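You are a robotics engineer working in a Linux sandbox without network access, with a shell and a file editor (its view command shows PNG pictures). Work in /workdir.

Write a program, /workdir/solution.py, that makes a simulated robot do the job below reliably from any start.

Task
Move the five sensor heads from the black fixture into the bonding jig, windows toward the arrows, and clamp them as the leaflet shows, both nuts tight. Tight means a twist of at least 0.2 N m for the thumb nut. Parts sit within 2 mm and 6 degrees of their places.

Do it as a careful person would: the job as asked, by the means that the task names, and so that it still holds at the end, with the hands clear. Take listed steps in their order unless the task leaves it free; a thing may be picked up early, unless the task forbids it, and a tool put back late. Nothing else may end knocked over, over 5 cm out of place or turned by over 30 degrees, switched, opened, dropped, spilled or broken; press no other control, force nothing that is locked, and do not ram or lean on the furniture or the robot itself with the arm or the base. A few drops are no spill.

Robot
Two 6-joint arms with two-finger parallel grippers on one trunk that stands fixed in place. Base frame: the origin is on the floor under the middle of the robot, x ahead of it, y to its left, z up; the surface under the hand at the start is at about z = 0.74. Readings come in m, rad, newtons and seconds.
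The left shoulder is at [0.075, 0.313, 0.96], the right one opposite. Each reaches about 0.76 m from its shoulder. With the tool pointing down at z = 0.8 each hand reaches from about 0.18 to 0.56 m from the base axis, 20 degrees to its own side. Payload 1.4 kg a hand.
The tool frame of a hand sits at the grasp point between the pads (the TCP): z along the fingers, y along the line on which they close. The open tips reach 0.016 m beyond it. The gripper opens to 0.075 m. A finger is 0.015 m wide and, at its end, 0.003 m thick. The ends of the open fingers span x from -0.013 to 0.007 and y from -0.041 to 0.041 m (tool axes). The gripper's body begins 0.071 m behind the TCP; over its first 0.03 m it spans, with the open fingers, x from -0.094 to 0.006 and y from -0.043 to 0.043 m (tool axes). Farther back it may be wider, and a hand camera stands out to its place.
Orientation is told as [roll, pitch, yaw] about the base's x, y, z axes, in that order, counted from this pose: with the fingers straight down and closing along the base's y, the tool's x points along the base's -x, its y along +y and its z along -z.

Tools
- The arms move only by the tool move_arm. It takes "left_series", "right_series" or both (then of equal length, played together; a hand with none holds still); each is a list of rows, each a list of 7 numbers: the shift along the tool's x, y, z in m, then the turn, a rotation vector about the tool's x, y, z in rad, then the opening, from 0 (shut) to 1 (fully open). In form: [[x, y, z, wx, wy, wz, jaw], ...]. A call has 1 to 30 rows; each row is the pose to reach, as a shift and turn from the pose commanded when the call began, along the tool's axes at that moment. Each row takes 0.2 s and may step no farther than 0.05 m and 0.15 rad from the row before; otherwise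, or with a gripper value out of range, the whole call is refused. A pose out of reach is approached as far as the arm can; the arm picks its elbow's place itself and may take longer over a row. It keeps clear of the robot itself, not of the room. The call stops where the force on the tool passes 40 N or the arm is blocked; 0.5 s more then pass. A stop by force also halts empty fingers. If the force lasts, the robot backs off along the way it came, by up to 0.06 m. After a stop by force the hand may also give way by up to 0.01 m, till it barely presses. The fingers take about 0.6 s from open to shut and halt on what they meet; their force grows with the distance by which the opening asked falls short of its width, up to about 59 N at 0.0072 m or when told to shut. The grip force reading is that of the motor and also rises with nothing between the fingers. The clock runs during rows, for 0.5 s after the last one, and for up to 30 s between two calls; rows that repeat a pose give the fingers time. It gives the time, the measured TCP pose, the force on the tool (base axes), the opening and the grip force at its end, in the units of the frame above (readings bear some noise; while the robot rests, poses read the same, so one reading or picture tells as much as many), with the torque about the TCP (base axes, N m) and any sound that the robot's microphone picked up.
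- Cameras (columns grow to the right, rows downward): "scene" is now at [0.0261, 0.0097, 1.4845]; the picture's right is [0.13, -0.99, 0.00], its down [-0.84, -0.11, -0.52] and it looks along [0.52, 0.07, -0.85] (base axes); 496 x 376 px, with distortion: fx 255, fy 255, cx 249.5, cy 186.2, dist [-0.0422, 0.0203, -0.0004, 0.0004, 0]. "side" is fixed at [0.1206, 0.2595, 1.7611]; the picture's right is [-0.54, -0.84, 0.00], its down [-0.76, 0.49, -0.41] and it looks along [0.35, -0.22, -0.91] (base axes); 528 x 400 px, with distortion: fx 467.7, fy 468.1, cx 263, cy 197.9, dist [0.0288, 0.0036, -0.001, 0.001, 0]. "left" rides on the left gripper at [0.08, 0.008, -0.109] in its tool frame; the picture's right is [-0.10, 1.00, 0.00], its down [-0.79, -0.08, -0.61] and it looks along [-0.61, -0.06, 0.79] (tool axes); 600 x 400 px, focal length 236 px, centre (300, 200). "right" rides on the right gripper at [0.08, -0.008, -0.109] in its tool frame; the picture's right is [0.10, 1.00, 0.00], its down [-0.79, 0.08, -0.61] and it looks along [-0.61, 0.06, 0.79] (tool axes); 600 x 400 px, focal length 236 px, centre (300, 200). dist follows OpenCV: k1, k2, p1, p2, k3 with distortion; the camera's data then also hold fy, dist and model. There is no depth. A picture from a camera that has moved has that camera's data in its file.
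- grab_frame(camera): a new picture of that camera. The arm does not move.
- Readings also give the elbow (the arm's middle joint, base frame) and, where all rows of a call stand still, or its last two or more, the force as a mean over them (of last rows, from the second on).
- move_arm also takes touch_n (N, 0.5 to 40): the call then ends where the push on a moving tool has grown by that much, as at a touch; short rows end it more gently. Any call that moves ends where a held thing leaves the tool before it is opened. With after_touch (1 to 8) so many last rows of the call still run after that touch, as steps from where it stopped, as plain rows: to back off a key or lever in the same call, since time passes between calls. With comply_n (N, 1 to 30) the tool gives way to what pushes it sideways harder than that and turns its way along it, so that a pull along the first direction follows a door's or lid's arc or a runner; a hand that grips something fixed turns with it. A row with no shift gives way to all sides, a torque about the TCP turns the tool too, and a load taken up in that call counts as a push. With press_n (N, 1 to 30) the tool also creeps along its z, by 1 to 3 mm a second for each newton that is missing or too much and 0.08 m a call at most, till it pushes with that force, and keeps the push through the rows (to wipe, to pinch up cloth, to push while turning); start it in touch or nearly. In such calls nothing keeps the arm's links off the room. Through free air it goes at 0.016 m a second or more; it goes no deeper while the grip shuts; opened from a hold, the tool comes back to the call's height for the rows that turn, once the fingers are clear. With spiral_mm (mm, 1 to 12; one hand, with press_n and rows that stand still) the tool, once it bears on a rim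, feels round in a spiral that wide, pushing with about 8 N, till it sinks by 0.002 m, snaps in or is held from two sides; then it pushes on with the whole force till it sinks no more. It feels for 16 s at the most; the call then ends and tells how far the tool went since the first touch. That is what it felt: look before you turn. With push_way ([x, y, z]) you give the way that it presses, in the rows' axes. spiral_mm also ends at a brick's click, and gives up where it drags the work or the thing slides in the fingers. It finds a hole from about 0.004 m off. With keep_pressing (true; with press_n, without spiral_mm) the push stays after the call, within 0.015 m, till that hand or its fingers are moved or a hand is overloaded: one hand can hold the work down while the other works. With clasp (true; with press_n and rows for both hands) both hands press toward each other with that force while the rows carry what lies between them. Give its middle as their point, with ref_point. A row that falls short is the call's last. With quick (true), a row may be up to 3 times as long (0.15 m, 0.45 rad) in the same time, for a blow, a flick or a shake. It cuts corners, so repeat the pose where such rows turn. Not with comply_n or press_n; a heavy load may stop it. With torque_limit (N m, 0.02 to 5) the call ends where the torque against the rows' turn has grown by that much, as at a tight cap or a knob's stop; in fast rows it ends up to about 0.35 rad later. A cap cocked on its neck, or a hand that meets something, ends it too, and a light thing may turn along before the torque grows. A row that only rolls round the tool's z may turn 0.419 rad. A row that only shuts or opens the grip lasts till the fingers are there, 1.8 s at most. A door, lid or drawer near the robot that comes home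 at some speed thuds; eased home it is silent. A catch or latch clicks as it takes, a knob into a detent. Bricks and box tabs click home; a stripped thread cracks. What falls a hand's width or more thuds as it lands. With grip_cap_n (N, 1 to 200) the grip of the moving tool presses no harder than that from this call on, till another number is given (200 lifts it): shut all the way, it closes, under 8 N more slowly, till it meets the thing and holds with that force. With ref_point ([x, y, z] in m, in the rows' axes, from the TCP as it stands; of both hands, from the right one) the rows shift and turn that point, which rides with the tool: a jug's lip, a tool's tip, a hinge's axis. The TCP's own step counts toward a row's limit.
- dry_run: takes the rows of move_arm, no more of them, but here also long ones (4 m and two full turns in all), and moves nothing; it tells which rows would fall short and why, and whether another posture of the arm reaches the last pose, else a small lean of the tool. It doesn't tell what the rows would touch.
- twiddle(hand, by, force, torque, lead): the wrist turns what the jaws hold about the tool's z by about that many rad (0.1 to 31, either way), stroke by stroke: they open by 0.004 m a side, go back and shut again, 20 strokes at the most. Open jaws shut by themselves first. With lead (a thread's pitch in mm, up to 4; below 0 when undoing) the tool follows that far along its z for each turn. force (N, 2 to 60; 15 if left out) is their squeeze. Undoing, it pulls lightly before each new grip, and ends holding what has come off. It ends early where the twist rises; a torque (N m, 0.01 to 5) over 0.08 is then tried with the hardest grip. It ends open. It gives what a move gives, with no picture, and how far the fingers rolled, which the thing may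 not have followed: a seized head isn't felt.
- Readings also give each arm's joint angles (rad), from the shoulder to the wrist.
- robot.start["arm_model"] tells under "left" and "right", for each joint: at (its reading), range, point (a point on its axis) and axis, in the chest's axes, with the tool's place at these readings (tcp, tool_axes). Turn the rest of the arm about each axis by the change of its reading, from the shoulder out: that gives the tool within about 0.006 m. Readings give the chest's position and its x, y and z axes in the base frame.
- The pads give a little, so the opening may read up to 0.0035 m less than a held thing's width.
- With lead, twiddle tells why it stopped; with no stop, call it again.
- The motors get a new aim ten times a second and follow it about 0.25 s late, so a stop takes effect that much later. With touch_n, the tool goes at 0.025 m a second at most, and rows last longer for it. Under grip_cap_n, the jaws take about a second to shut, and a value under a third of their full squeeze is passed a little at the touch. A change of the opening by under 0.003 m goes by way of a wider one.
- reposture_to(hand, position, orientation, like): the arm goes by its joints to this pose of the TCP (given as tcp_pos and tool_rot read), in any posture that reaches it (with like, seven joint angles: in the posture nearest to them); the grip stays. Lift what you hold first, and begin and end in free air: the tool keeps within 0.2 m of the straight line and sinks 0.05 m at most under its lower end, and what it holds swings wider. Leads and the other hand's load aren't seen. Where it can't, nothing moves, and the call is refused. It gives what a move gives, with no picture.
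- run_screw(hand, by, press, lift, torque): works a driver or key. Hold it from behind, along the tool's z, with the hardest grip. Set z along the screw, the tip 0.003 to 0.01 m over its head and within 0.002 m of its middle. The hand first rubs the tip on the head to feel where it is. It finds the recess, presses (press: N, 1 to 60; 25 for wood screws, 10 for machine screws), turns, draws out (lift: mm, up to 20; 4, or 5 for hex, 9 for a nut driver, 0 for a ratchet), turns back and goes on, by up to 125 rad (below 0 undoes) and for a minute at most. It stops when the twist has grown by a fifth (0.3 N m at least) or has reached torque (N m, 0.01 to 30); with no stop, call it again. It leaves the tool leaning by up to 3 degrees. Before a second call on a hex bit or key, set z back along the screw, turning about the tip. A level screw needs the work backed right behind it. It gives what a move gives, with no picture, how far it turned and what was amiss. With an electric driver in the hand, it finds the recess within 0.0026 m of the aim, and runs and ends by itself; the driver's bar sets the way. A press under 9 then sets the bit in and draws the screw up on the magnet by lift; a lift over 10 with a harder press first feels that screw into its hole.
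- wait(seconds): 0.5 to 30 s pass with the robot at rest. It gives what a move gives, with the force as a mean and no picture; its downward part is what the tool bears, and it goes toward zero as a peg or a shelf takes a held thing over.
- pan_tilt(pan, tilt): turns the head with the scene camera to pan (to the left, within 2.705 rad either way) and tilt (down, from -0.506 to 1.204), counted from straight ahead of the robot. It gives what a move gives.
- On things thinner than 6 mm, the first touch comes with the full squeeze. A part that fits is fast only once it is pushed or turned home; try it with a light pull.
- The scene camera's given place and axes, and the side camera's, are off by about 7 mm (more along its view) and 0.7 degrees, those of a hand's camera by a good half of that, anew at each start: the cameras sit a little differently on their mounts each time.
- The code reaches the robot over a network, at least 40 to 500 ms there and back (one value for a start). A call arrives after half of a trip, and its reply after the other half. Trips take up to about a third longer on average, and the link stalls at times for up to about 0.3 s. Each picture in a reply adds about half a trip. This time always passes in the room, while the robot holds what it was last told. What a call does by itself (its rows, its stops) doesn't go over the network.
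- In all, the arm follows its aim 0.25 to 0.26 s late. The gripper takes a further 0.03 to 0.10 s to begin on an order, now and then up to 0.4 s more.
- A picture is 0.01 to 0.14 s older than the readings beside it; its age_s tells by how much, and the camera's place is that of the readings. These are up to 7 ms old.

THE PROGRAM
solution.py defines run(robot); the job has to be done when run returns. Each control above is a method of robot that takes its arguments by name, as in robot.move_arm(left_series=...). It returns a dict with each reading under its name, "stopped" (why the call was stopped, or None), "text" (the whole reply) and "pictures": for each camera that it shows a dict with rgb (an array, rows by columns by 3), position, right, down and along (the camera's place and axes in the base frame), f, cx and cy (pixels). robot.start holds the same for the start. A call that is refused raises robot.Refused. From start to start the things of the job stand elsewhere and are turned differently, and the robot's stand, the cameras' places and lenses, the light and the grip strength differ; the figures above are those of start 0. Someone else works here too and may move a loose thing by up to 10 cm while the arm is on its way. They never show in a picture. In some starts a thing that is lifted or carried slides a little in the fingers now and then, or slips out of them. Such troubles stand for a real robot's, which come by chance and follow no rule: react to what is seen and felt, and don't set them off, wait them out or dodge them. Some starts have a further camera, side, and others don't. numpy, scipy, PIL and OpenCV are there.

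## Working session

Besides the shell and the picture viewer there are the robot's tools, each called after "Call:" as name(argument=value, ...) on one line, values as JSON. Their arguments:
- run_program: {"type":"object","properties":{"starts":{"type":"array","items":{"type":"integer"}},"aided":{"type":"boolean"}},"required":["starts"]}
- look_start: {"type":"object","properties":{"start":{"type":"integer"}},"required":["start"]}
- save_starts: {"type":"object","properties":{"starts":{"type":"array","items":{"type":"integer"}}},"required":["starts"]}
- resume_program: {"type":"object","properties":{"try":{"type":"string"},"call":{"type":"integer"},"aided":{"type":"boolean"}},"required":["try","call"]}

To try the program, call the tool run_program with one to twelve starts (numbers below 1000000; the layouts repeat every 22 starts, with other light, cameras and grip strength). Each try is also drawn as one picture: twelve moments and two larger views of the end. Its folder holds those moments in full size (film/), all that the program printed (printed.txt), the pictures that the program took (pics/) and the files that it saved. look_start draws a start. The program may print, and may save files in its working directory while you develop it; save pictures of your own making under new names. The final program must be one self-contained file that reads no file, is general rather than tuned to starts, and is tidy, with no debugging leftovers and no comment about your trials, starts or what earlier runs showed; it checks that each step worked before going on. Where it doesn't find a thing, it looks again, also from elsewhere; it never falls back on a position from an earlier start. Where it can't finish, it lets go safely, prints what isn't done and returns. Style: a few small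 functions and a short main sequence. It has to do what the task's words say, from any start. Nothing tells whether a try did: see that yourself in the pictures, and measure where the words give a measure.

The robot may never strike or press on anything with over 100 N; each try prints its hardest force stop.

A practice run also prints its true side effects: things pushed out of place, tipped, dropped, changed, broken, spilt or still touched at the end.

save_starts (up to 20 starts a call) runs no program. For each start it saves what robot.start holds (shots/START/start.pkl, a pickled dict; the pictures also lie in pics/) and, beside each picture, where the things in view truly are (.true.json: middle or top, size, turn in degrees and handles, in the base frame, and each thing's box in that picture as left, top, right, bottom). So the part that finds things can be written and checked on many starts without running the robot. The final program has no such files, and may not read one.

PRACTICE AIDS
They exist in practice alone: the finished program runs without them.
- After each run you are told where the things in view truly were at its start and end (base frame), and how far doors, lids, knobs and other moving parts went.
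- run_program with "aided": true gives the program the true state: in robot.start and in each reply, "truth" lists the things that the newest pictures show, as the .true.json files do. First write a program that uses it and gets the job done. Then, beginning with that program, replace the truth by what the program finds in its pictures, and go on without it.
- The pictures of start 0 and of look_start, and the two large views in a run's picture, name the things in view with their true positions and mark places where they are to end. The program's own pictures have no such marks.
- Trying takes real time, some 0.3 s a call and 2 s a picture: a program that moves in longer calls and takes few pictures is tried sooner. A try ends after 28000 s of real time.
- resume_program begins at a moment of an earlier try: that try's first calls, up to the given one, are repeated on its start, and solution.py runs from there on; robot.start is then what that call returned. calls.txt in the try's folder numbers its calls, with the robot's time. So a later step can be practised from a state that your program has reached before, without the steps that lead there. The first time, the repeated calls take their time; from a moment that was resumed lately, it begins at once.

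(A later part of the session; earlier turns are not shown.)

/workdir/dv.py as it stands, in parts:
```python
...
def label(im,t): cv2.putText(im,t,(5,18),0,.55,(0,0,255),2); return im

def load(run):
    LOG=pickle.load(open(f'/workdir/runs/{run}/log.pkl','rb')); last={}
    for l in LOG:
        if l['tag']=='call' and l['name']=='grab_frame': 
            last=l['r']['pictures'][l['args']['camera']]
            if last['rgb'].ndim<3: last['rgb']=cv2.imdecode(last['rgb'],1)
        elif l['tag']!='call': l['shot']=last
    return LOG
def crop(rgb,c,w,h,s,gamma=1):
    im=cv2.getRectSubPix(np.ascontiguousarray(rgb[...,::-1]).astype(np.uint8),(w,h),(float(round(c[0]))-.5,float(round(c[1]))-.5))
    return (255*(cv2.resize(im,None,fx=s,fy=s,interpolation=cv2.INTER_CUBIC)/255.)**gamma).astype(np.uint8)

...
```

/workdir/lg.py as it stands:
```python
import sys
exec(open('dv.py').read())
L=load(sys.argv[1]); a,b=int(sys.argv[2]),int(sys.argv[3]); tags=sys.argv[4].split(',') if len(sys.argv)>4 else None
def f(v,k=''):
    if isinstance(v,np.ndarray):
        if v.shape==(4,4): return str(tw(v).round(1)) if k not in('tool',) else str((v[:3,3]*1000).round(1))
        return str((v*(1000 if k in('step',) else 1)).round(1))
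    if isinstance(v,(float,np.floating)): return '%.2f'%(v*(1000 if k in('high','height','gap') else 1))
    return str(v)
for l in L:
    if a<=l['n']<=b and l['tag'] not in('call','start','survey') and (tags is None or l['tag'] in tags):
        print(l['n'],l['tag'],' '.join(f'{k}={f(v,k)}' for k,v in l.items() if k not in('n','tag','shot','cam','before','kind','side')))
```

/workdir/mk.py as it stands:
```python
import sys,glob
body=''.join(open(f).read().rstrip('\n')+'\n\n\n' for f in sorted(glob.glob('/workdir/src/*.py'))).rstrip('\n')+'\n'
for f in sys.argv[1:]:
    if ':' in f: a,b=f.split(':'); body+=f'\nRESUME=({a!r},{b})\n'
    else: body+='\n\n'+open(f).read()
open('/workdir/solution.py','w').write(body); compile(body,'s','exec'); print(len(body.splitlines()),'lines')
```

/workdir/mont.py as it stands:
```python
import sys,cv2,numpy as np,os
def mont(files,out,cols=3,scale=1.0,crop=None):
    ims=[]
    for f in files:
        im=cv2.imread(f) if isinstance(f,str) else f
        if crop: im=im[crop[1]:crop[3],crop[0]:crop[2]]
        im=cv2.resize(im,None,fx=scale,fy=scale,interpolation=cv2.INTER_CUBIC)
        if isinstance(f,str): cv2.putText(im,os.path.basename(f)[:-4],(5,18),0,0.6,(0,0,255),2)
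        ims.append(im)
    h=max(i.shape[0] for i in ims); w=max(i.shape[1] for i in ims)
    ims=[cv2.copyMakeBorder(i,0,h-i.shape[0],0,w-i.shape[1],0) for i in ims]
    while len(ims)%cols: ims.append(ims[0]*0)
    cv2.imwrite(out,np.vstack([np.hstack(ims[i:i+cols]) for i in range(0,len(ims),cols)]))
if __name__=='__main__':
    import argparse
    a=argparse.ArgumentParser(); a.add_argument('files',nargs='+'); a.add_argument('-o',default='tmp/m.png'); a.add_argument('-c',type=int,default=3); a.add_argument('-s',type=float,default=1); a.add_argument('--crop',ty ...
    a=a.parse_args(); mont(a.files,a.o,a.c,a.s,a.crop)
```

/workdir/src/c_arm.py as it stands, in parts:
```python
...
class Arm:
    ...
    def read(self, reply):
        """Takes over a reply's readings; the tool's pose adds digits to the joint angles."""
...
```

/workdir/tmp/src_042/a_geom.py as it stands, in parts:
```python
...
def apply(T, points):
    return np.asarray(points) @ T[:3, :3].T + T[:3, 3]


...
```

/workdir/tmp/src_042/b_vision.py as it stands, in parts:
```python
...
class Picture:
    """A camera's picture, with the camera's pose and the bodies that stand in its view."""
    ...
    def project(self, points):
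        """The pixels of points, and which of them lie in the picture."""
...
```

```bash
cd /workdir && python3 - <<'E'
exec(open('dv.py').read())
L=load('045_start78'); ims=[]
for n in (103,132,144):
    lk=[l for l in L if l['n']==n and l['tag']=='look'][-1]
    ims.append(label(cv2.resize(lk['shot']['rgb'][:220,::1,::-1].copy(),None,fx=2,fy=2,interpolation=cv2.INTER_CUBIC),str(n)))
mont(ims,'tmp/a.png',1)
E
python3 lg.py 045_start78 120 200 lie,locate
```

```text
127 locate T=[-158.6  -79.3  -12.    -0.     0.    45.5] share=1.00
132 locate T=[-143.3  -24.3  -12.     0.     0.  -156.4] share=0.94
137 locate T=[-135.3 -132.6  -12.     0.     0.  -158.9] share=0.82
139 locate T=[  88.7 -112.1  -12.     0.    -0.    45.7] share=0.87
144 locate T=[-141.    59.2  -12.    -0.    -0.   107.5] share=0.98
```

View /workdir/tmp/a.png

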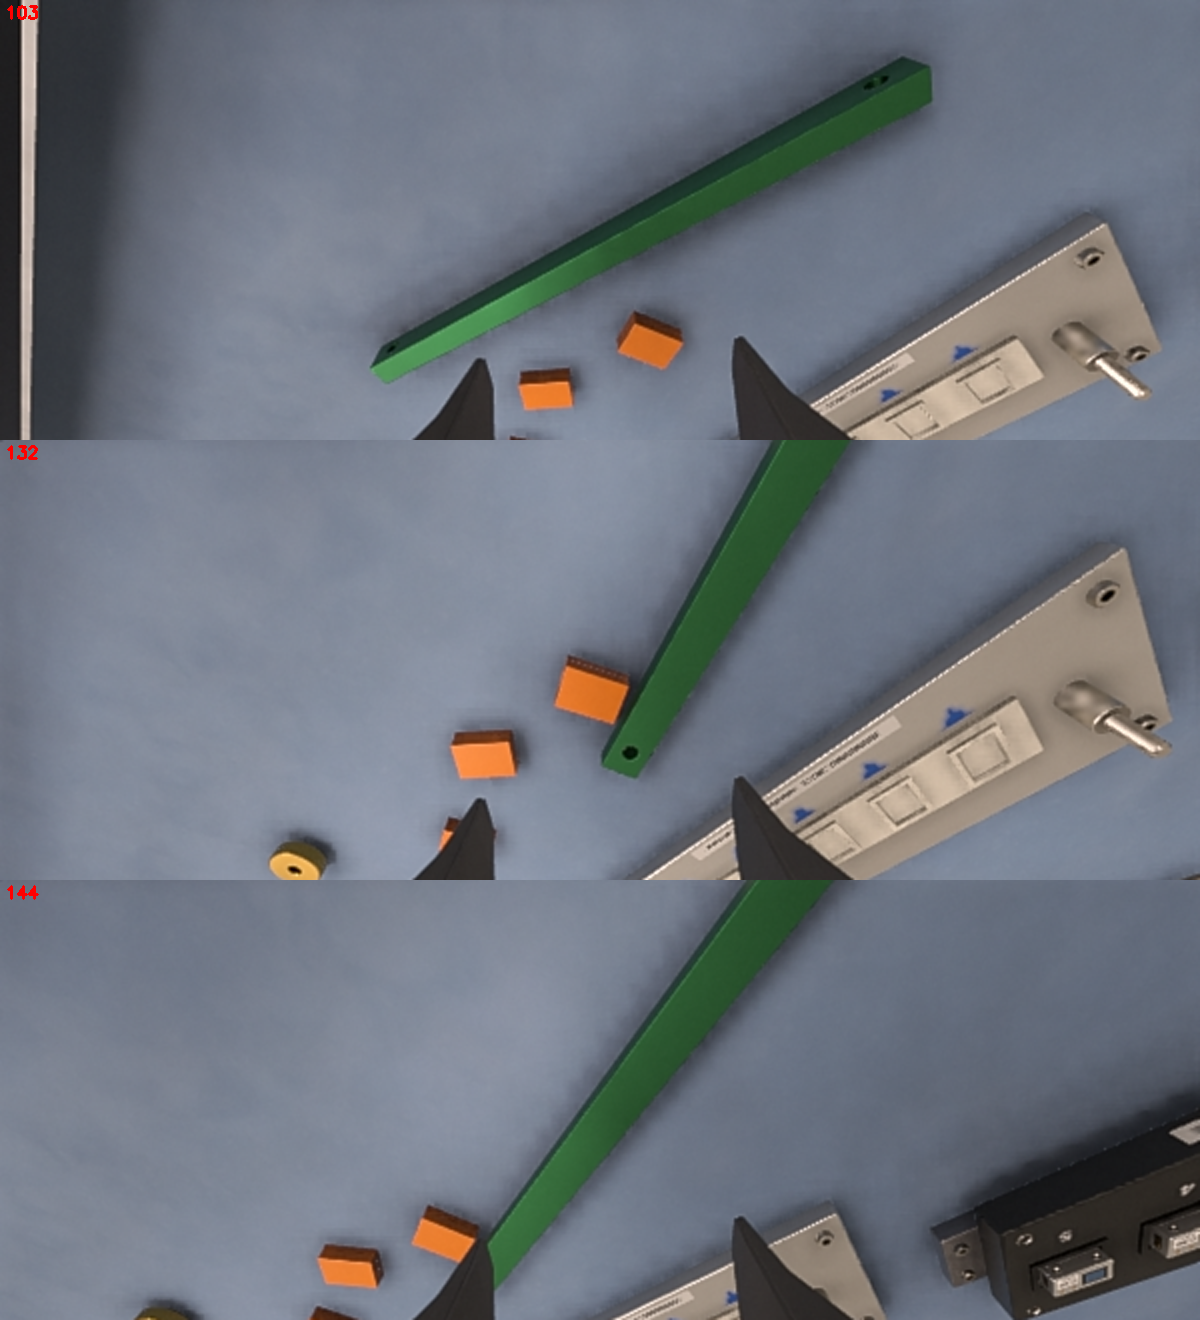

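```bash
cd /workdir && python3 mk.py harness.py && cp solution.py tmp/solution_047.py && cp -r src tmp/src_047
```

```text
1621 lines
```

Call:
run_program(starts=[108,109,110,111,112,113,114,115,118,121,122,128], aided=true)

```text
start 108: the program ran to its end; ended at 2001 s after 992 calls; force stops 0; side effects: none; picture: runs/047_start108/film.png
truly, at the start (base frame, m): sensor head middle [0.52, 0.413, 0.779], turned -90.0 degrees; pressure pad middle [0.415, -0.03, 0.745], turned -151.0 degrees; sensor head middle [0.52, 0.374, 0.779], turned -90.0 degrees; pressure pad middle [0.587, -0.106, 0.745], turned -14.0 degrees; sensor head middle [0.52, 0.335, 0.779], turned -90.0 degrees; pressure pad middle [0.318, -0.089, 0.745], turned -93.0 degrees; sensor head middle [0.52, 0.296, 0.779], turned -90.0 degrees; pressure pad middle [0.633, -0.151, 0.745], turned 166.0 degrees; sensor head middle [0.52, 0.257, 0.779], turned -90.0 degrees; pressure pad middle [0.538, -0.203, 0.749], turned 64.0 degrees; clamp bar middle [0.61, 0.117, 0.745], turned -81.0 degrees; thumb nut middle [0.524, -0.337, 0.751], turned 24.0 degrees; thumb nut middle [0.299, -0.329, 0.747], turned 78.0 degrees; kitting tray middle [0.505, -0.255, 0.744], turned -90.0 degrees
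truly, at the end (base frame, m): sensor head middle [0.5, 0.122, 0.761], turned 0.0 degrees; pressure pad middle [0.5, -0.022, 0.767], turned 180.0 degrees; sensor head middle [0.5, 0.086, 0.761], turned 0.0 degrees; pressure pad middle [0.5, 0.05, 0.767], turned 0.0 degrees; sensor head middle [0.5, 0.05, 0.761], turned 0.0 degrees; pressure pad middle [0.5, 0.014, 0.767], turned 0.0 degrees; sensor head middle [0.5, 0.014, 0.761], turned 0.0 degrees; pressure pad middle [0.5, 0.122, 0.767], turned -179.0 degrees; sensor head middle [0.5, -0.022, 0.761], turned 0.0 degrees; pressure pad middle [0.5, 0.086, 0.767], turned 0.0 degrees; clamp bar middle [0.5, 0.049, 0.779], turned -90.0 degrees; thumb nut middle [0.5, 0.158, 0.791], turned 66.0 degrees; thumb nut middle [0.5, -0.058, 0.791], turned 30.0 degrees
Done: five sensor heads are clamped in the jig, and both nuts are tight.

start 109: the program ran to its end; ended at 2118 s after 1036 calls; force stops 0; side effects: none; picture: runs/047_start109/film.png
truly, at the start (base frame, m): sensor head middle [0.52, 0.413, 0.779], turned -90.0 degrees; pressure pad middle [0.39, 0.041, 0.745], turned -79.0 degrees; sensor head middle [0.52, 0.374, 0.779], turned -90.0 degrees; pressure pad middle [0.35, -0.308, 0.745], turned -68.0 degrees; sensor head middle [0.52, 0.335, 0.779], turned -90.0 degrees; pressure pad middle [0.504, -0.251, 0.749], turned -156.0 degrees; sensor head middle [0.52, 0.296, 0.779], turned -90.0 degrees; pressure pad middle [0.407, -0.377, 0.745], turned 51.0 degrees; sensor head middle [0.52, 0.257, 0.779], turned -90.0 degrees; pressure pad middle [0.35, -0.37, 0.745], turned -83.0 degrees; clamp bar middle [0.607, 0.102, 0.745], turned -94.0 degrees; thumb nut middle [0.721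, -0.189, 0.747], turned -104.0 degrees; thumb nut middle [0.298, -0.022, 0.747], turned -160.0 degrees; kitting tray middle [0.532, -0.281, 0.744], turned -90.0 degrees
truly, at the end (base frame, m): sensor head middle [0.5, 0.122, 0.761], turned 0.0 degrees; pressure pad middle [0.5, -0.022, 0.767], turned -180.0 degrees; sensor head middle [0.5, 0.086, 0.761], turned 0.0 degrees; pressure pad middle [0.5, 0.05, 0.767], turned 0.0 degrees; sensor head middle [0.5, 0.05, 0.761], turned 0.0 degrees; pressure pad middle [0.5, 0.015, 0.767], turned 180.0 degrees; sensor head middle [0.5, 0.014, 0.761], turned 0.0 degrees; pressure pad middle [0.5, 0.086, 0.767], turned 1.0 degrees; sensor head middle [0.5, -0.022, 0.761], turned 0.0 degrees; pressure pad middle [0.5, 0.122, 0.767], turned 180.0 degrees; clamp bar middle [0.5, 0.05, 0.779], turned -90.0 degrees; thumb nut middle [0.5, 0.158, 0.791], turned -83.0 degrees; thumb nut middle [0.5, -0.058, 0.791], turned 143.0 degrees
T 171 the fingers did not shut on the sensor head
T 438 the pressure pad is not where it was
T 649 the right arm stopped: stopped in row 8 (right hand): the held thing l
Done: five sensor heads are clamped in the jig, and both nuts are tight.

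start 110: the program ran to its end; ended at 2008 s after 1003 calls; force stops 0; side effects: none; picture: runs/047_start110/film.png
truly, at the start (base frame, m): sensor head middle [0.52, 0.363, 0.779], turned -90.0 degrees; pressure pad middle [0.369, -0.23, 0.745], turned -71.0 degrees; sensor head middle [0.52, 0.324, 0.779], turned -90.0 degrees; pressure pad middle [0.394, -0.082, 0.745], turned 91.0 degrees; sensor head middle [0.52, 0.285, 0.779], turned -90.0 degrees; pressure pad middle [0.405, 0.021, 0.745], turned -106.0 degrees; sensor head middle [0.52, 0.246, 0.779], turned -90.0 degrees; pressure pad middle [0.658, -0.19, 0.745], turned 4.0 degrees; sensor head middle [0.52, 0.207, 0.779], turned -90.0 degrees; pressure pad middle [0.402, -0.14, 0.745], turned -145.0 degrees; clamp bar middle [0.625, 0.263, 0.745], turned 75.0 degrees; thumb nut middle [0.638, 0.033, 0.747], turned 29.0 degrees; thumb nut middle [0.406, -0.027, 0.747], turned -137.0 degrees; kitting tray middle [0.505, -0.305, 0.744], turned -90.0 degrees
truly, at the end (base frame, m): sensor head middle [0.5, 0.072, 0.761], turned 0.0 degrees; pressure pad middle [0.5, 0.036, 0.767], turned 0.0 degrees; sensor head middle [0.5, 0.036, 0.761], turned 0.0 degrees; pressure pad middle [0.5, -0.072, 0.767], turned -1.0 degrees; sensor head middle [0.5, 0.0, 0.761], turned 0.0 degrees; pressure pad middle [0.5, -0.036, 0.767], turned -180.0 degrees; sensor head middle [0.5, -0.036, 0.761], turned 0.0 degrees; pressure pad middle [0.5, 0.072, 0.767], turned 0.0 degrees; sensor head middle [0.5, -0.072, 0.761], turned 0.0 degrees; pressure pad middle [0.5, 0.0, 0.767], turned -180.0 degrees; clamp bar middle [0.499, -0.001, 0.779], turned -90.0 degrees; thumb nut middle [0.5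, 0.108, 0.791], turned -18.0 degrees; thumb nut middle [0.5, -0.108, 0.791], turned 172.0 degrees; kitting tray middle [0.505, -0.305, 0.744], turned -90.0 degrees
Done: five sensor heads are clamped in the jig, and both nuts are tight.

start 111: the program ran to its end; ended at 3639 s after 2173 calls; force stops 0; side effects: none; picture: runs/047_start111/film.png
truly, at the start (base frame, m): sensor head middle [0.57, 0.363, 0.779], turned -90.0 degrees; pressure pad middle [0.44, 0.002, 0.745], turned -19.0 degrees; sensor head middle [0.57, 0.324, 0.779], turned -90.0 degrees; pressure pad middle [0.704, -0.029, 0.745], turned -81.0 degrees; sensor head middle [0.57, 0.285, 0.779], turned -90.0 degrees; pressure pad middle [0.461, -0.247, 0.745], turned 63.0 degrees; sensor head middle [0.57, 0.246, 0.779], turned -90.0 degrees; pressure pad middle [0.545, -0.223, 0.749], turned 83.0 degrees; sensor head middle [0.57, 0.207, 0.779], turned -90.0 degrees; clamp bar middle [0.648, 0.037, 0.745], turned -85.0 degrees; thumb nut middle [0.661, -0.127, 0.747], turned 128.0 degrees; thumb nut middle [0.384, -0.114, 0.747], turned -159.0 degrees; kitting tray middle [0.575, -0.321, 0.744], turned -92.0 degrees
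truly, at the end (base frame, m): sensor head middle [0.55, 0.072, 0.761], turned 0.0 degrees; pressure pad middle [0.55, -0.072, 0.767], turned 0.0 degrees; sensor head middle [0.55, 0.036, 0.761], turned 0.0 degrees; pressure pad middle [0.55, -0.036, 0.767], turned 0.0 degrees; sensor head middle [0.55, 0.0, 0.761], turned 0.0 degrees; pressure pad middle [0.55, 0.036, 0.767], turned 0.0 degrees; sensor head middle [0.55, -0.036, 0.761], turned 0.0 degrees; pressure pad middle [0.55, 0.0, 0.767], turned 0.0 degrees; sensor head middle [0.55, -0.072, 0.761], turned 0.0 degrees; pressure pad middle [0.55, 0.072, 0.767], turned -180.0 degrees; clamp bar middle [0.549, 0.0, 0.779], turned -90.0 degrees; thumb nut middle [0.661, -0.127, 0.747], turned 128.0 degrees; thumb nut middle [0.363, 0.001, 0.747], turned 81.0 degrees
T 337 STRAY sensor head [ -0.1  70.1   4.5 -10.8   0.3  -2.2] True
T 337 the sensor head does not sit right
T 363 STRAY sensor head [ -0.2  70.    4.4 -11.4   1.2  -0.7] True
T 507 the sensor head does not go into its seat
T 938 the right arm stopped: stopped in row 11 (right hand): the held thing 
T 1089 the thumb nut is not to be seen between the fingers
T 1252 the thumb nut does not go into its seat
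T 1302 the thumb nut is not to be seen between the fingers
T 1495 the thumb nut does not go into its seat
T 1606 the thumb nut is not to be seen between the fingers
T 1799 the thumb nut does not go into its seat
T 1974 the thumb nut does not go into its seat
T 2161 the thumb nut does not go into its seat
Not done (no thumb nut comes to its seat): 2 x thumb nut not in place; the nuts are not both tight.

start 112: the program ran to its end; ended at 2115 s after 993 calls; force stops 0; side effects: none; picture: runs/047_start112/film.png
truly, at the start (base frame, m): sensor head middle [0.52, 0.463, 0.779], turned -90.0 degrees; pressure pad middle [0.265, -0.096, 0.745], turned 159.0 degrees; sensor head middle [0.52, 0.424, 0.779], turned -90.0 degrees; pressure pad middle [0.62, 0.082, 0.745], turned -101.0 degrees; sensor head middle [0.52, 0.385, 0.779], turned -90.0 degrees; pressure pad middle [0.583, -0.045, 0.745], turned 147.0 degrees; sensor head middle [0.52, 0.346, 0.779], turned -90.0 degrees; pressure pad middle [0.635, -0.006, 0.745], turned 130.0 degrees; sensor head middle [0.52, 0.307, 0.779], turned -90.0 degrees; pressure pad middle [0.312, -0.001, 0.745], turned -102.0 degrees; clamp bar middle [0.363, 0.324, 0.745], turned -92.0 degrees; thumb nut middle [0.673, -0.181, 0.747], turned -60.0 degrees; thumb nut middle [0.34, 0.086, 0.747], turned 134.0 degrees; kitting tray middle [0.505, -0.205, 0.744], turned -90.0 degrees
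truly, at the end (base frame, m): sensor head middle [0.5, 0.172, 0.761], turned 0.0 degrees; pressure pad middle [0.5, 0.172, 0.767], turned 180.0 degrees; sensor head middle [0.5, 0.136, 0.761], turned 0.0 degrees; pressure pad middle [0.5, 0.1, 0.767], turned -180.0 degrees; sensor head middle [0.5, 0.1, 0.761], turned 0.0 degrees; pressure pad middle [0.5, 0.137, 0.767], turned -180.0 degrees; sensor head middle [0.5, 0.064, 0.761], turned 0.0 degrees; pressure pad middle [0.5, 0.028, 0.767], turned -180.0 degrees; sensor head middle [0.5, 0.028, 0.761], turned 0.0 degrees; pressure pad middle [0.5, 0.065, 0.767], turned 0.0 degrees; clamp bar middle [0.5, 0.099, 0.779], turned 90.0 degrees; thumb nut middle [0.5, 0.208, 0.791], turned -28.0 degrees; thumb nut middle [0.5, -0.008, 0.791], turned 114.0 degrees
Done: five sensor heads are clamped in the jig, and both nuts are tight.

start 113: the program ran to its end; ended at 2770 s after 1115 calls; force stops 0; side effects: none; picture: runs/047_start113/film.png
truly, at the start (base frame, m): sensor head middle [0.52, 0.363, 0.779], turned -90.0 degrees; pressure pad middle [0.376, -0.002, 0.745], turned 119.0 degrees; sensor head middle [0.52, 0.324, 0.779], turned -90.0 degrees; pressure pad middle [0.686, -0.162, 0.745], turned -143.0 degrees; sensor head middle [0.52, 0.285, 0.779], turned -90.0 degrees; pressure pad middle [0.319, -0.207, 0.745], turned 70.0 degrees; sensor head middle [0.52, 0.246, 0.779], turned -90.0 degrees; pressure pad middle [0.644, -0.191, 0.745], turned -83.0 degrees; sensor head middle [0.529, 0.174, 0.757], turned -177.0 degrees; pressure pad middle [0.348, -0.116, 0.745], turned 149.0 degrees; clamp bar middle [0.593, -0.035, 0.745], turned -83.0 degrees; thumb nut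 middle [0.452, -0.261, 0.751], turned 59.0 degrees; thumb nut middle [0.526, -0.462, 0.747], turned -22.0 degrees; kitting tray middle [0.505, -0.305, 0.744], turned -90.0 degrees
truly, at the end (base frame, m): sensor head middle [0.5, 0.072, 0.761], turned 1.0 degrees; pressure pad middle [0.5, -0.036, 0.767], turned 0.0 degrees; sensor head middle [0.5, 0.036, 0.761], turned 0.0 degrees; pressure pad middle [0.5, -0.072, 0.767], turned 180.0 degrees; sensor head middle [0.5, 0.0, 0.761], turned 0.0 degrees; pressure pad middle [0.5, 0.036, 0.767], turned 0.0 degrees; sensor head middle [0.5, -0.036, 0.761], turned 0.0 degrees; pressure pad middle [0.5, 0.072, 0.767], turned 0.0 degrees; sensor head middle [0.5, -0.072, 0.761], turned 0.0 degrees; pressure pad middle [0.5, 0.0, 0.767], turned 180.0 degrees; clamp bar middle [0.5, 0.001, 0.779], turned -90.0 degrees; thumb nut middle [0.5, -0.108, 0.791], turned 45.0 degrees; thumb nut middle [0.5, 0.108, 0.791], turned 26.0 degrees
T 645 the right arm stopped: stopped in row 10 (right hand): the held thing 
Done: five sensor heads are clamped in the jig, and both nuts are tight.

start 114: the program ran to its end; ended at 1991 s after 968 calls; force stops 0; side effects: none; picture: runs/047_start114/film.png
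truly, at the start (base frame, m): sensor head middle [0.52, 0.513, 0.779], turned -90.0 degrees; pressure pad middle [0.694, -0.198, 0.745], turned -131.0 degrees; sensor head middle [0.52, 0.474, 0.779], turned -90.0 degrees; pressure pad middle [0.403, 0.237, 0.745], turned 153.0 degrees; sensor head middle [0.52, 0.435, 0.779], turned -90.0 degrees; pressure pad middle [0.485, -0.132, 0.749], turned -157.0 degrees; sensor head middle [0.52, 0.396, 0.779], turned -90.0 degrees; pressure pad middle [0.462, -0.097, 0.749], turned -75.0 degrees; sensor head middle [0.52, 0.357, 0.779], turned -90.0 degrees; pressure pad middle [0.423, -0.06, 0.749], turned -151.0 degrees; clamp bar middle [0.579, 0.062, 0.745], turned -91.0 degrees; thumb nut middle [0.411, -0.013, 0.751], turned 110.0 degrees; thumb nut middle [0.355, -0.04, 0.751], turned 137.0 degrees; kitting tray middle [0.387, -0.073, 0.744], turned -57.0 degrees
truly, at the end (base frame, m): sensor head middle [0.5, 0.222, 0.761], turned 0.0 degrees; pressure pad middle [0.5, 0.078, 0.767], turned 0.0 degrees; sensor head middle [0.5, 0.186, 0.761], turned 0.0 degrees; pressure pad middle [0.5, 0.114, 0.767], turned 180.0 degrees; sensor head middle [0.5, 0.15, 0.761], turned 0.0 degrees; pressure pad middle [0.5, 0.222, 0.767], turned -180.0 degrees; sensor head middle [0.5, 0.114, 0.761], turned 0.0 degrees; pressure pad middle [0.5, 0.186, 0.767], turned 0.0 degrees; sensor head middle [0.5, 0.078, 0.761], turned 0.0 degrees; pressure pad middle [0.5, 0.15, 0.767], turned 180.0 degrees; clamp bar middle [0.5, 0.149, 0.779], turned -90.0 degrees; thumb nut middle [0.5, 0.042, 0.791], turned 13.0 degrees; thumb nut middle [0.5, 0.258, 0.791], turned 164.0 degrees
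Done: five sensor heads are clamped in the jig, and both nuts are tight.

start 115: the program ran to its end; ended at 2305 s after 1271 calls; force stops 0; side effects: none; picture: runs/047_start115/film.png
truly, at the start (base frame, m): sensor head middle [0.52, 0.413, 0.779], turned -90.0 degrees; pressure pad middle [0.59, -0.431, 0.745], turned 108.0 degrees; sensor head middle [0.52, 0.374, 0.779], turned -90.0 degrees; pressure pad middle [0.404, 0.148, 0.745], turned 165.0 degrees; sensor head middle [0.52, 0.335, 0.779], turned -90.0 degrees; pressure pad middle [0.276, -0.274, 0.745], turned -132.0 degrees; sensor head middle [0.52, 0.296, 0.779], turned -90.0 degrees; pressure pad middle [0.385, -0.034, 0.745], turned -1.0 degrees; sensor head middle [0.52, 0.257, 0.779], turned -90.0 degrees; pressure pad middle [0.357, -0.348, 0.745], turned 132.0 degrees; clamp bar middle [0.623, 0.184, 0.745], turned -64.0 degrees; thumb nut middle [0.636, -0.109, 0.747], turned 93.0 degrees; thumb nut middle [0.564, -0.213, 0.751], turned -51.0 degrees; kitting tray middle [0.505, -0.255, 0.744], turned -90.0 degrees
truly, at the end (base frame, m): sensor head middle [0.5, 0.122, 0.761], turned 0.0 degrees; pressure pad middle [0.5, 0.122, 0.767], turned 179.0 degrees; sensor head middle [0.5, 0.086, 0.761], turned 0.0 degrees; pressure pad middle [0.5, 0.014, 0.767], turned -180.0 degrees; sensor head middle [0.5, 0.05, 0.761], turned 0.0 degrees; pressure pad middle [0.5, 0.05, 0.767], turned 180.0 degrees; sensor head middle [0.5, 0.014, 0.761], turned 0.0 degrees; pressure pad middle [0.5, -0.021, 0.767], turned 0.0 degrees; sensor head middle [0.5, -0.022, 0.761], turned 0.0 degrees; pressure pad middle [0.5, 0.086, 0.767], turned 180.0 degrees; clamp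 bar middle [0.499, 0.049, 0.779], turned -90.0 degrees; thumb nut middle [0.636, -0.109, 0.747], turned 93.0 degrees; thumb nut middle [0.4, -0.106, 0.747], turned 19.0 degrees
T 582 the right arm stopped: stopped in row 14 (right hand): the held thing 
T 595 STRAY thumb nut [  0.7 -98.2  32.1   0.    0.   29.8] False
T 696 the thumb nut is not to be seen between the fingers
T 714 the thumb nut is not where it was
T 852 the thumb nut is not to be seen between the fingers
T 1052 the thumb nut does not go into its seat
T 1107 the thumb nut is not to be seen between the fingers
T 1148 the thumb nut is not to be seen between the fingers
T 1227 the thumb nut is not to be seen between the fingers
T 1259 the thumb nut is not to be seen between the fingers
Not done (no thumb nut comes to its seat): 2 x thumb nut not in place; the nuts are not both tight.

start 118: the program ran to its end; ended at 2610 s after 1101 calls; force stops 0; side effects: none; picture: runs/047_start118/film.png
truly, at the start (base frame, m): sensor head middle [0.57, 0.363, 0.779], turned -90.0 degrees; pressure pad middle [0.454, 0.044, 0.745], turned 177.0 degrees; sensor head middle [0.57, 0.324, 0.779], turned -90.0 degrees; pressure pad middle [0.45, -0.073, 0.745], turned 167.0 degrees; sensor head middle [0.57, 0.285, 0.779], turned -90.0 degrees; pressure pad middle [0.707, -0.119, 0.745], turned 0.0 degrees; sensor head middle [0.57, 0.246, 0.779], turned -90.0 degrees; pressure pad middle [0.374, -0.404, 0.745], turned 7.0 degrees; sensor head middle [0.57, 0.207, 0.779], turned -90.0 degrees; pressure pad middle [0.388, -0.151, 0.745], turned 178.0 degrees; clamp bar middle [0.632, 0.134, 0.745], turned -93.0 degrees; thumb nut middle [0.506, -0.301, 0.751], turned 40.0 degrees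; thumb nut middle [0.711, -0.217, 0.747], turned -129.0 degrees; kitting tray middle [0.554, -0.278, 0.744], turned -93.0 degrees
truly, at the end (base frame, m): sensor head middle [0.55, 0.072, 0.761], turned 0.0 degrees; pressure pad middle [0.55, -0.035, 0.767], turned -179.0 degrees; sensor head middle [0.55, 0.036, 0.761], turned 0.0 degrees; pressure pad middle [0.55, -0.071, 0.767], turned -180.0 degrees; sensor head middle [0.55, 0.0, 0.761], turned 0.0 degrees; pressure pad middle [0.55, 0.0, 0.767], turned 0.0 degrees; sensor head middle [0.55, -0.036, 0.761], turned 0.0 degrees; pressure pad middle [0.55, 0.072, 0.767], turned 0.0 degrees; sensor head middle [0.55, -0.072, 0.761], turned 0.0 degrees; pressure pad middle [0.55, 0.037, 0.767], turned -180.0 degrees; clamp bar middle [0.549, 0.001, 0.779], turned -90.0 degrees; thumb nut middle [0.55, -0.108, 0.791], turned 29.0 degrees; thumb nut middle [0.55, 0.108, 0.791], turned -113.0 degrees
Done: five sensor heads are clamped in the jig, and both nuts are tight.

start 121: the program ran to its end; ended at 2592 s after 1159 calls; force stops 0; side effects: none; picture: runs/047_start121/film.png
truly, at the start (base frame, m): sensor head middle [0.52, 0.413, 0.779], turned -90.0 degrees; pressure pad middle [0.385, 0.046, 0.745], turned 173.0 degrees; sensor head middle [0.52, 0.374, 0.779], turned -90.0 degrees; pressure pad middle [0.585, -0.031, 0.745], turned -141.0 degrees; sensor head middle [0.52, 0.335, 0.779], turned -90.0 degrees; pressure pad middle [0.404, -0.396, 0.745], turned 17.0 degrees; sensor head middle [0.52, 0.296, 0.779], turned -90.0 degrees; pressure pad middle [0.315, -0.064, 0.745], turned 102.0 degrees; sensor head middle [0.52, 0.257, 0.779], turned -90.0 degrees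; pressure pad middle [0.659, -0.17, 0.745], turned -106.0 degrees; clamp bar middle [0.641, -0.011, 0.745], turned -84.0 degrees; thumb nut middle [0.537, -0.352, 0.751], turned 158.0 degrees; thumb nut middle [0.526, -0.409, 0.747], turned 161.0 degrees; kitting tray middle [0.505, -0.255, 0.744], turned -90.0 degrees
truly, at the end (base frame, m): sensor head middle [0.5, 0.122, 0.761], turned 0.0 degrees; pressure pad middle [0.5, -0.022, 0.767], turned -180.0 degrees; sensor head middle [0.5, 0.086, 0.761], turned 0.0 degrees; pressure pad middle [0.5, 0.086, 0.767], turned 180.0 degrees; sensor head middle [0.5, 0.05, 0.761], turned 0.0 degrees; pressure pad middle [0.5, 0.122, 0.767], turned 0.0 degrees; sensor head middle [0.5, 0.014, 0.761], turned 0.0 degrees; pressure pad middle [0.5, 0.05, 0.767], turned -180.0 degrees; sensor head middle [0.5, -0.022, 0.761], turned 0.0 degrees; pressure pad middle [0.5, 0.014, 0.767], turned 0.0 degrees; clamp bar middle [0.5, 0.05, 0.779], turned -90.0 degrees; thumb nut middle [0.5, 0.158, 0.791], turned -151.0 degrees; thumb nut middle [0.5, -0.058, 0.791], turned 169.0 degrees
T 197 the fingers did not shut on the sensor head
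T 326 the fingers did not shut on the sensor head
T 373 the fingers did not shut on the sensor head
Done: five sensor heads are clamped in the jig, and both nuts are tight.

start 122: the program ran to its end; ended at 2252 s after 1060 calls; force stops 0; side effects: none; picture: runs/047_start122/film.png
truly, at the start (base frame, m): sensor head middle [0.52, 0.413, 0.779], turned -90.0 degrees; pressure pad middle [0.361, 0.028, 0.745], turned 15.0 degrees; sensor head middle [0.52, 0.374, 0.779], turned -90.0 degrees; pressure pad middle [0.582, -0.062, 0.745], turned -137.0 degrees; sensor head middle [0.52, 0.335, 0.779], turned -90.0 degrees; pressure pad middle [0.574, -0.346, 0.749], turned -150.0 degrees; sensor head middle [0.52, 0.296, 0.779], turned -90.0 degrees; pressure pad middle [0.673, -0.153, 0.745], turned -138.0 degrees; sensor head middle [0.52, 0.257, 0.779], turned -90.0 degrees; pressure pad middle [0.365, -0.083, 0.745], turned 21.0 degrees; clamp bar middle [0.631, 0.017, 0.745], turned -87.0 degrees; thumb nut middle [0.304, -0.155, 0.747], turned 136.0 degrees; thumb nut middle [0.463, -0.437, 0.747], turned -81.0 degrees; kitting tray middle [0.526, -0.264, 0.744], turned -90.0 degrees
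truly, at the end (base frame, m): sensor head middle [0.5, 0.122, 0.761], turned 0.0 degrees; pressure pad middle [0.5, 0.014, 0.767], turned 0.0 degrees; sensor head middle [0.5, 0.086, 0.761], turned 0.0 degrees; pressure pad middle [0.5, 0.086, 0.767], turned 180.0 degrees; sensor head middle [0.5, 0.05, 0.761], turned 0.0 degrees; pressure pad middle [0.5, 0.122, 0.767], turned 180.0 degrees; sensor head middle [0.5, 0.014, 0.761], turned 0.0 degrees; pressure pad middle [0.5, -0.022, 0.767], turned 180.0 degrees; sensor head middle [0.5, -0.022, 0.761], turned 0.0 degrees; pressure pad middle [0.5, 0.05, 0.767], turned 0.0 degrees; clamp bar middle [0.677, 0.103, 0.745], turned -91.0 degrees; thumb nut middle [0.304, -0.155, 0.747], turned 136.0 degrees; thumb nut middle [0.463, -0.437, 0.747], turned -81.0 degrees
T 40 the clamp bar is not where it was
T 62 not all parts are within easy reach
T 334 STRAY sensor head [  -7.2   71.9    3.    -0.    -0.  -179.4] True
T 334 the sensor head does not sit right
T 360 STRAY sensor head [  -7.    71.7    3.    -0.    -0.  -178.6] True
T 722 no hand can take the clamp bar where it lies
T 760 no hand can take the clamp bar where it lies
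T 798 no hand can take the clamp bar where it lies
T 836 no hand can take the clamp bar where it lies
T 874 no hand can take the clamp bar where it lies
T 912 no hand can take the clamp bar where it lies
T 950 no hand can take the clamp bar where it lies
T 988 no hand can take the clamp bar where it lies
T 1026 no hand can take the clamp bar where it lies
Not done (no clamp bar comes to its seat): 1 x clamp bar not in place; 2 x thumb nut not in place; the nuts are not both tight.

start 128: the program ran to its end; ended at 2352 s after 1044 calls; force stops 0; side effects: none; picture: runs/047_start128/film.png
truly, at the start (base frame, m): sensor head middle [0.52, 0.363, 0.779], turned -90.0 degrees; pressure pad middle [0.365, 0.041, 0.745], turned 176.0 degrees; sensor head middle [0.52, 0.324, 0.779], turned -90.0 degrees; pressure pad middle [0.317, -0.356, 0.745], turned -83.0 degrees; sensor head middle [0.52, 0.285, 0.779], turned -90.0 degrees; pressure pad middle [0.381, -0.093, 0.745], turned -91.0 degrees; sensor head middle [0.52, 0.246, 0.779], turned -90.0 degrees; pressure pad middle [0.543, -0.326, 0.749], turned 49.0 degrees; sensor head middle [0.52, 0.207, 0.779], turned -90.0 degrees; pressure pad middle [0.362, -0.308, 0.745], turned 152.0 degrees; clamp bar middle [0.633, 0.095, 0.745], turned 77.0 degrees; thumb nut middle [0.654, -0.194, 0.747], turned -31.0 degrees; thumb nut middle [0.394, -0.038, 0.747], turned 74.0 degrees; kitting tray middle [0.525, -0.325, 0.744], turned -88.0 degrees
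truly, at the end (base frame, m): sensor head middle [0.5, 0.036, 0.761], turned 0.0 degrees; pressure pad middle [0.5, -0.036, 0.767], turned -180.0 degrees; sensor head middle [0.5, 0.072, 0.761], turned 0.0 degrees; pressure pad middle [0.5, 0.072, 0.767], turned 0.0 degrees; sensor head middle [0.5, 0.0, 0.761], turned 0.0 degrees; pressure pad middle [0.5, -0.071, 0.767], turned -180.0 degrees; sensor head middle [0.5, -0.036, 0.761], turned 0.0 degrees; pressure pad middle [0.5, 0.036, 0.767], turned 1.0 degrees; sensor head middle [0.5, -0.072, 0.761], turned 0.0 degrees; pressure pad middle [0.5, 0.0, 0.767], turned -180.0 degrees; clamp bar middle [0.5, 0.0, 0.779], turned 90.0 degrees; thumb nut middle [0.5, 0.108, 0.791], turned -30.0 degrees; thumb nut middle [0.5, -0.108, 0.791], turned 33.0 degrees
T 85 the sensor head is not between the fingers
T 231 the fingers did not shut on the sensor head
T 272 the fingers did not shut on the sensor head
Done: five sensor heads are clamped in the jig, and both nuts are tight.
```

```bash
cd /workdir; cat > tmp/tn.py <<'E'
import pickle,sys,numpy as np
L=pickle.load(open(f'/workdir/runs/{sys.argv[1]}/log.pkl','rb')); old={}
for l in L:
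    if l['tag']=='call' and l['r'].get('truth') and int(sys.argv[3])<=l['n']<=int(sys.argv[4]):
        s=' '.join('(%.0f,%.0f,%.0f t%s y%.0f)'%(*np.array(t['centre'])*1000,t.get('tilt'),t['yaw']) for t in l['r']['truth'] if sys.argv[2] in t['name'])
        if s!=old: print(l['n'],s)
        old=s
E
python3 tmp/tn.py 047_start111 nut 925 1000; python3 tmp/tn.py 047_start115 nut 565 640;  python3 tmp/tn.py 047_start122 bar 0 70; python3 lg.py 047_start122 0 70 early,plan,trouble,locate
```

```text
925 (661,-127,747 t0 y128) (384,-114,747 t0 y-159)
936 (661,-127,747 t0 y128) (383,-114,747 t1 y-160)
937 (661,-127,747 t0 y128) (390,-109,761 t2 y-160)
938 (661,-127,747 t0 y128) (443,-123,747 t180 y59)
962 (661,-127,747 t0 y128) (449,-120,760 t178 y59)
963 (661,-127,747 t0 y128) (556,-99,814 t179 y46)
965 (661,-127,747 t0 y128) (556,-101,814 t179 y45)
967 (661,-127,747 t0 y128) (553,-102,802 t180 y45)
969 (661,-127,747 t0 y128) (555,-102,808 t179 y45)
971 (661,-127,747 t0 y128) (557,-106,808 t180 y44)
972 (661,-127,747 t0 y128) (556,-106,809 t179 y44)
974 (661,-127,747 t0 y128) (555,-106,802 t180 y44)
976 (661,-127,747 t0 y128) (557,-106,809 t180 y44)
978 (661,-127,747 t0 y128) (555,-106,809 t180 y44)
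980 (661,-127,747 t0 y128) (556,-106,809 t180 y43)
983 (661,-127,747 t0 y128) (554,-106,802 t179 y43)
985 (661,-127,747 t0 y128) (556,-106,807 t180 y43)
987 (661,-127,747 t0 y128) (557,-106,808 t180 y42)
988 (661,-127,747 t0 y128) (556,-106,808 t180 y42)
989 (661,-127,747 t0 y128) (556,-106,807 t180 y42)
990 (661,-127,747 t0 y128) (558,-106,808 t179 y42)
991 (661,-127,747 t0 y128) (557,-106,808 t180 y42)
992 (661,-127,747 t0 y128) (556,-106,808 t180 y42)
993 (661,-127,747 t0 y128) (555,-107,802 t180 y42)
995 (661,-127,747 t0 y128) (557,-106,810 t180 y42)
997 (661,-127,747 t0 y128) (556,-105,810 t180 y44)
999 (661,-127,747 t0 y128) (557,-105,810 t179 y44)
565 (636,-109,747 t0 y93) (564,-213,751 t0 y-51)
580 (636,-109,747 t0 y93) (564,-212,751 t0 y-50)
581 (636,-109,747 t0 y93) (570,-211,766 t2 y-50)
582 (636,-109,747 t0 y93) (375,51,747 t180 y86)
620 (636,-109,747 t0 y93) (376,51,747 t180 y86)
621 (636,-109,747 t0 y93) (379,54,757 t179 y86)
622 (636,-109,747 t0 y93) (381,57,765 t178 y86)
623 (636,-109,747 t0 y93) (508,-51,815 t178 y53)
625 (636,-109,747 t0 y93) (506,-50,814 t178 y52)
627 (636,-109,747 t0 y93) (503,-51,802 t178 y52)
629 (636,-109,747 t0 y93) (506,-50,811 t178 y52)
631 (636,-109,747 t0 y93) (504,-54,811 t179 y52)
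632 (636,-109,747 t0 y93) (506,-55,811 t179 y52)
634 (636,-109,747 t0 y93) (506,-54,811 t179 y52)
636 (636,-109,747 t0 y93) (503,-55,802 t179 y52)
638 (636,-109,747 t0 y93) (505,-54,808 t179 y52)
640 (636,-109,747 t0 y93) (505,-55,808 t179 y52)
1 (631,17,745 t0 y-87)
39 (677,103,745 t0 y-91)
38 locate T=[130.1 -32.6 -12.   -0.   -0.   92.5] share=0.80
38 early what=clamp bar at=[130.1 -32.6 -12.    0.    0.   92.5] now=12.44 later=12.44
38 plan what=clamp bar at=[130.1 -32.6 -12.    0.    0.   92.5] arm=left grip=y0 l40 r20 a-54 to=[-220.  -40.  -12.   -0.   -0.  -90.] cost=12.44
40 locate T=[130.3 -35.4 -12.    0.    0.  -87.5] share=0.00
40 trouble why=the clamp bar is not where it was
44 locate T=[  73.1 -398.6   -8.5   -0.     0.  -150.6] share=0.92
44 early what=pressure pad at=[  75.1 -395.7   -8.    -0.    -0.  -150.6] now=0.06 later=0.06
46 locate T=[  81.6 -112.4  -12.     0.     0.    42.7] share=0.89
46 early what=pressure pad at=[  81.6 -112.4  -12.     0.     0.    42.7] now=0.83 later=0.83
48 locate T=[ 173.4 -203.4  -12.1    0.    -0.    42.5] share=1.00
48 early what=pressure pad at=[ 174.  -202.4  -12.     0.     0.    42.5] now=4.54 later=4.54
48 plan what=pressure pad at=[ 174.  -202.4  -12.     0.     0.    42.5] arm=right grip=y0 l40 r-8 a0 to=[-160.  -80.  -12.    0.    0.   45.] cost=4.54
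50 locate T=[ 173.3 -204.1  -12.2    0.    -0.    42.6] share=1.00
53 locate T=[ 173.9 -203.3  -11.5    0.    -0.    42.6] share=1.00
55 locate T=[ 172.9 -203.3  -12.3    0.    -0.    43.2] share=0.94
62 trouble why=not all parts are within easy reach
68 locate T=[177.   52.2 -12.1   0.   -0.   89.2] share=0.71
68 early what=clamp bar at=[177.   52.2 -12.    0.    0.   89.2] now=30.00 later=30.00
```

```bash
cd /workdir && python3 lg.py 047_start111 938 965 locate,plan,leaning,shut; python3 lg.py 047_start115 583 625 locate,plan,leaning,shut;  python3 lg.py 047_start109 600 700 plan,trouble;  python3 lg.py 047_start113 600 700 plan,trouble; cat tmp/cr.py
```

```text
946 locate T=[ 110.1 -127.2  -12.     0.     0.  -172.9] share=0.94
952 locate T=[-109.3 -124.3  -12.    -0.    -0.   179.3] share=0.87
952 plan what=thumb nut at=[-109.3 -124.3  -12.     0.     0.   179.3] arm=right grip=y0 l20 r0 a2 to=[   0. -108.   38.    0.    0.   15.] cost=0.51
954 leaning flat=0.58 better=0.81 tilt=2.70
954 locate T=[-110.3 -124.2  -12.1    0.     0.    21.5] share=0.58
957 locate T=[-110.4 -123.5  -11.9   -0.     0.    31. ] share=0.65
960 leaning flat=0.57 better=0.72 tilt=4.78
960 locate T=[-111.1 -125.2  -11.9   -0.     0.    25.1] share=0.57
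961 shut gap=23.80 force=41.00
589 leaning flat=0.16 better=0.26 tilt=4.71
589 locate T=[ -0.9 -99.9  32.1  -0.   -0.   30.9] share=0.16
589 leaning flat=0.20 better=0.28 tilt=10.84
589 locate T=[ -4.7 -99.7  32.1  -0.    0.   31. ] share=0.20
591 leaning flat=0.07 better=0.26 tilt=17.77
591 locate T=[ -0.9 -99.8  32.1   0.   -0.   31.4] share=0.07
591 leaning flat=0.20 better=0.26 tilt=11.32
591 locate T=[  -9.7 -108.7   32.1    0.    -0.    28.2] share=0.20
593 leaning flat=0.06 better=0.22 tilt=17.41
593 locate T=[  0.1 -99.5  32.1   0.   -0.   29.8] share=0.06
593 leaning flat=0.11 better=0.20 tilt=13.37
593 locate T=[  -8.8 -103.3   32.1   -0.    -0.    29.3] share=0.11
595 leaning flat=0.07 better=0.16 tilt=11.21
595 locate T=[ -0.4 -99.5  32.1   0.   -0.   30.6] share=0.07
595 leaning flat=0.10 better=0.26 tilt=11.10
595 locate T=[ -13.5 -105.7   32.1    0.     0.    30.2] share=0.10
601 locate T=[ 135.1 -159.7  -12.     0.     0.  -179.7] share=0.99
607 locate T=[-125.9    2.2  -12.    -0.    -0.  -176.4] share=0.89
607 plan what=thumb nut at=[-125.9    2.2  -12.    -0.    -0.  -176.4] arm=right grip=y0 l20 r0 a2 to=[   0. -108.   38.    0.    0.   30.] cost=0.54
612 locate T=[-126.1   -2.3  -12.    -0.     0.    63.2] share=0.70
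615 locate T=[-126.4   -2.2  -12.    -0.     0.    62.3] share=0.64
617 locate T=[-126.1   -2.5  -12.    -0.     0.    62.1] share=0.61
619 locate T=[-126.7   -2.7  -12.    -0.     0.    63.5] share=0.60
620 shut gap=23.80 force=31.70
605 plan what=clamp bar at=[-157.3  -40.4  -12.     0.     0.   108.5] arm=left grip=y0 l20 r0 a-36 to=[  0.    0.   20.8  -0.   -0.  -90. ] cost=1.10
639 plan what=thumb nut at=[-202.4  -72.5  -12.     0.     0.   179.7] arm=right grip=y0 l20 r0 a2 to=[   0. -108.   38.    0.    0.   30.] cost=0.57
649 trouble why=the right arm stopped: stopped in row 8 (right hand): the held thing left the tool; the co
659 plan what=thumb nut at=[-196.8  -67.6  -12.     0.     0.    93.7] arm=right grip=y0 l20 r0 a2 to=[   0. -108.   38.    0.    0.   30.] cost=0.57
630 plan what=clamp bar at=[-187.    55.7  -12.     0.     0.    90.5] arm=right grip=y0 l20 r0 a-36 to=[ 0.   0.  20.8  0.   0.  90. ] cost=1.23
645 trouble why=the right arm stopped: stopped in row 10 (right hand): the held thing left the tool; the c
680 plan what=clamp bar at=[-192.6   37.2  -12.     0.     0.    91.3] arm=right grip=y0 l20 r0 a0 to=[-102.1  -40.    -7.7  -40.1  -40.1   83.4] cost=0.52
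import sys
exec(open('dv.py').read())
L=load(sys.argv[1]); ims=[]
for n in [int(x) for x in sys.argv[2].split(',')]:
    l=[l for l in L if l['n']==n and l['tag'] in('inhand','locate')][0]
    p=Picture(l['shot'],l['cam']); c=p.project(apply(l['T'],[[0,0,.005]]))[0][0]
    ims.append(label(crop(p.rgb,c,90,70,4,.8),str(n)))
mont(ims,'tmp/a.png',4)
```

```bash
cd /workdir && cat > tmp/cr2.py <<'E'
import sys
exec(open('dv.py').read())
ims=[]
for a in sys.argv[1:]:
    run,ns=a.split(':'); L=load(run)
    for n in map(int,ns.split(',')):
        l=[l for l in L if l['n']==n and l['tag'] in('inhand','locate')][0]
        p=Picture(l['shot'],l['cam']); c=p.project(apply(l['T'],[[0,0,.007]]))[0][0]
        ims.append(label(crop(p.rgb,c,70,60,5,.8),run[-3:]+':'+str(n)))
mont(ims,'tmp/a.png',4)
E
python3 tmp/cr2.py 047_start111:946,952,954,957 047_start115:601,607,612,615
```

```text
(no output)
```

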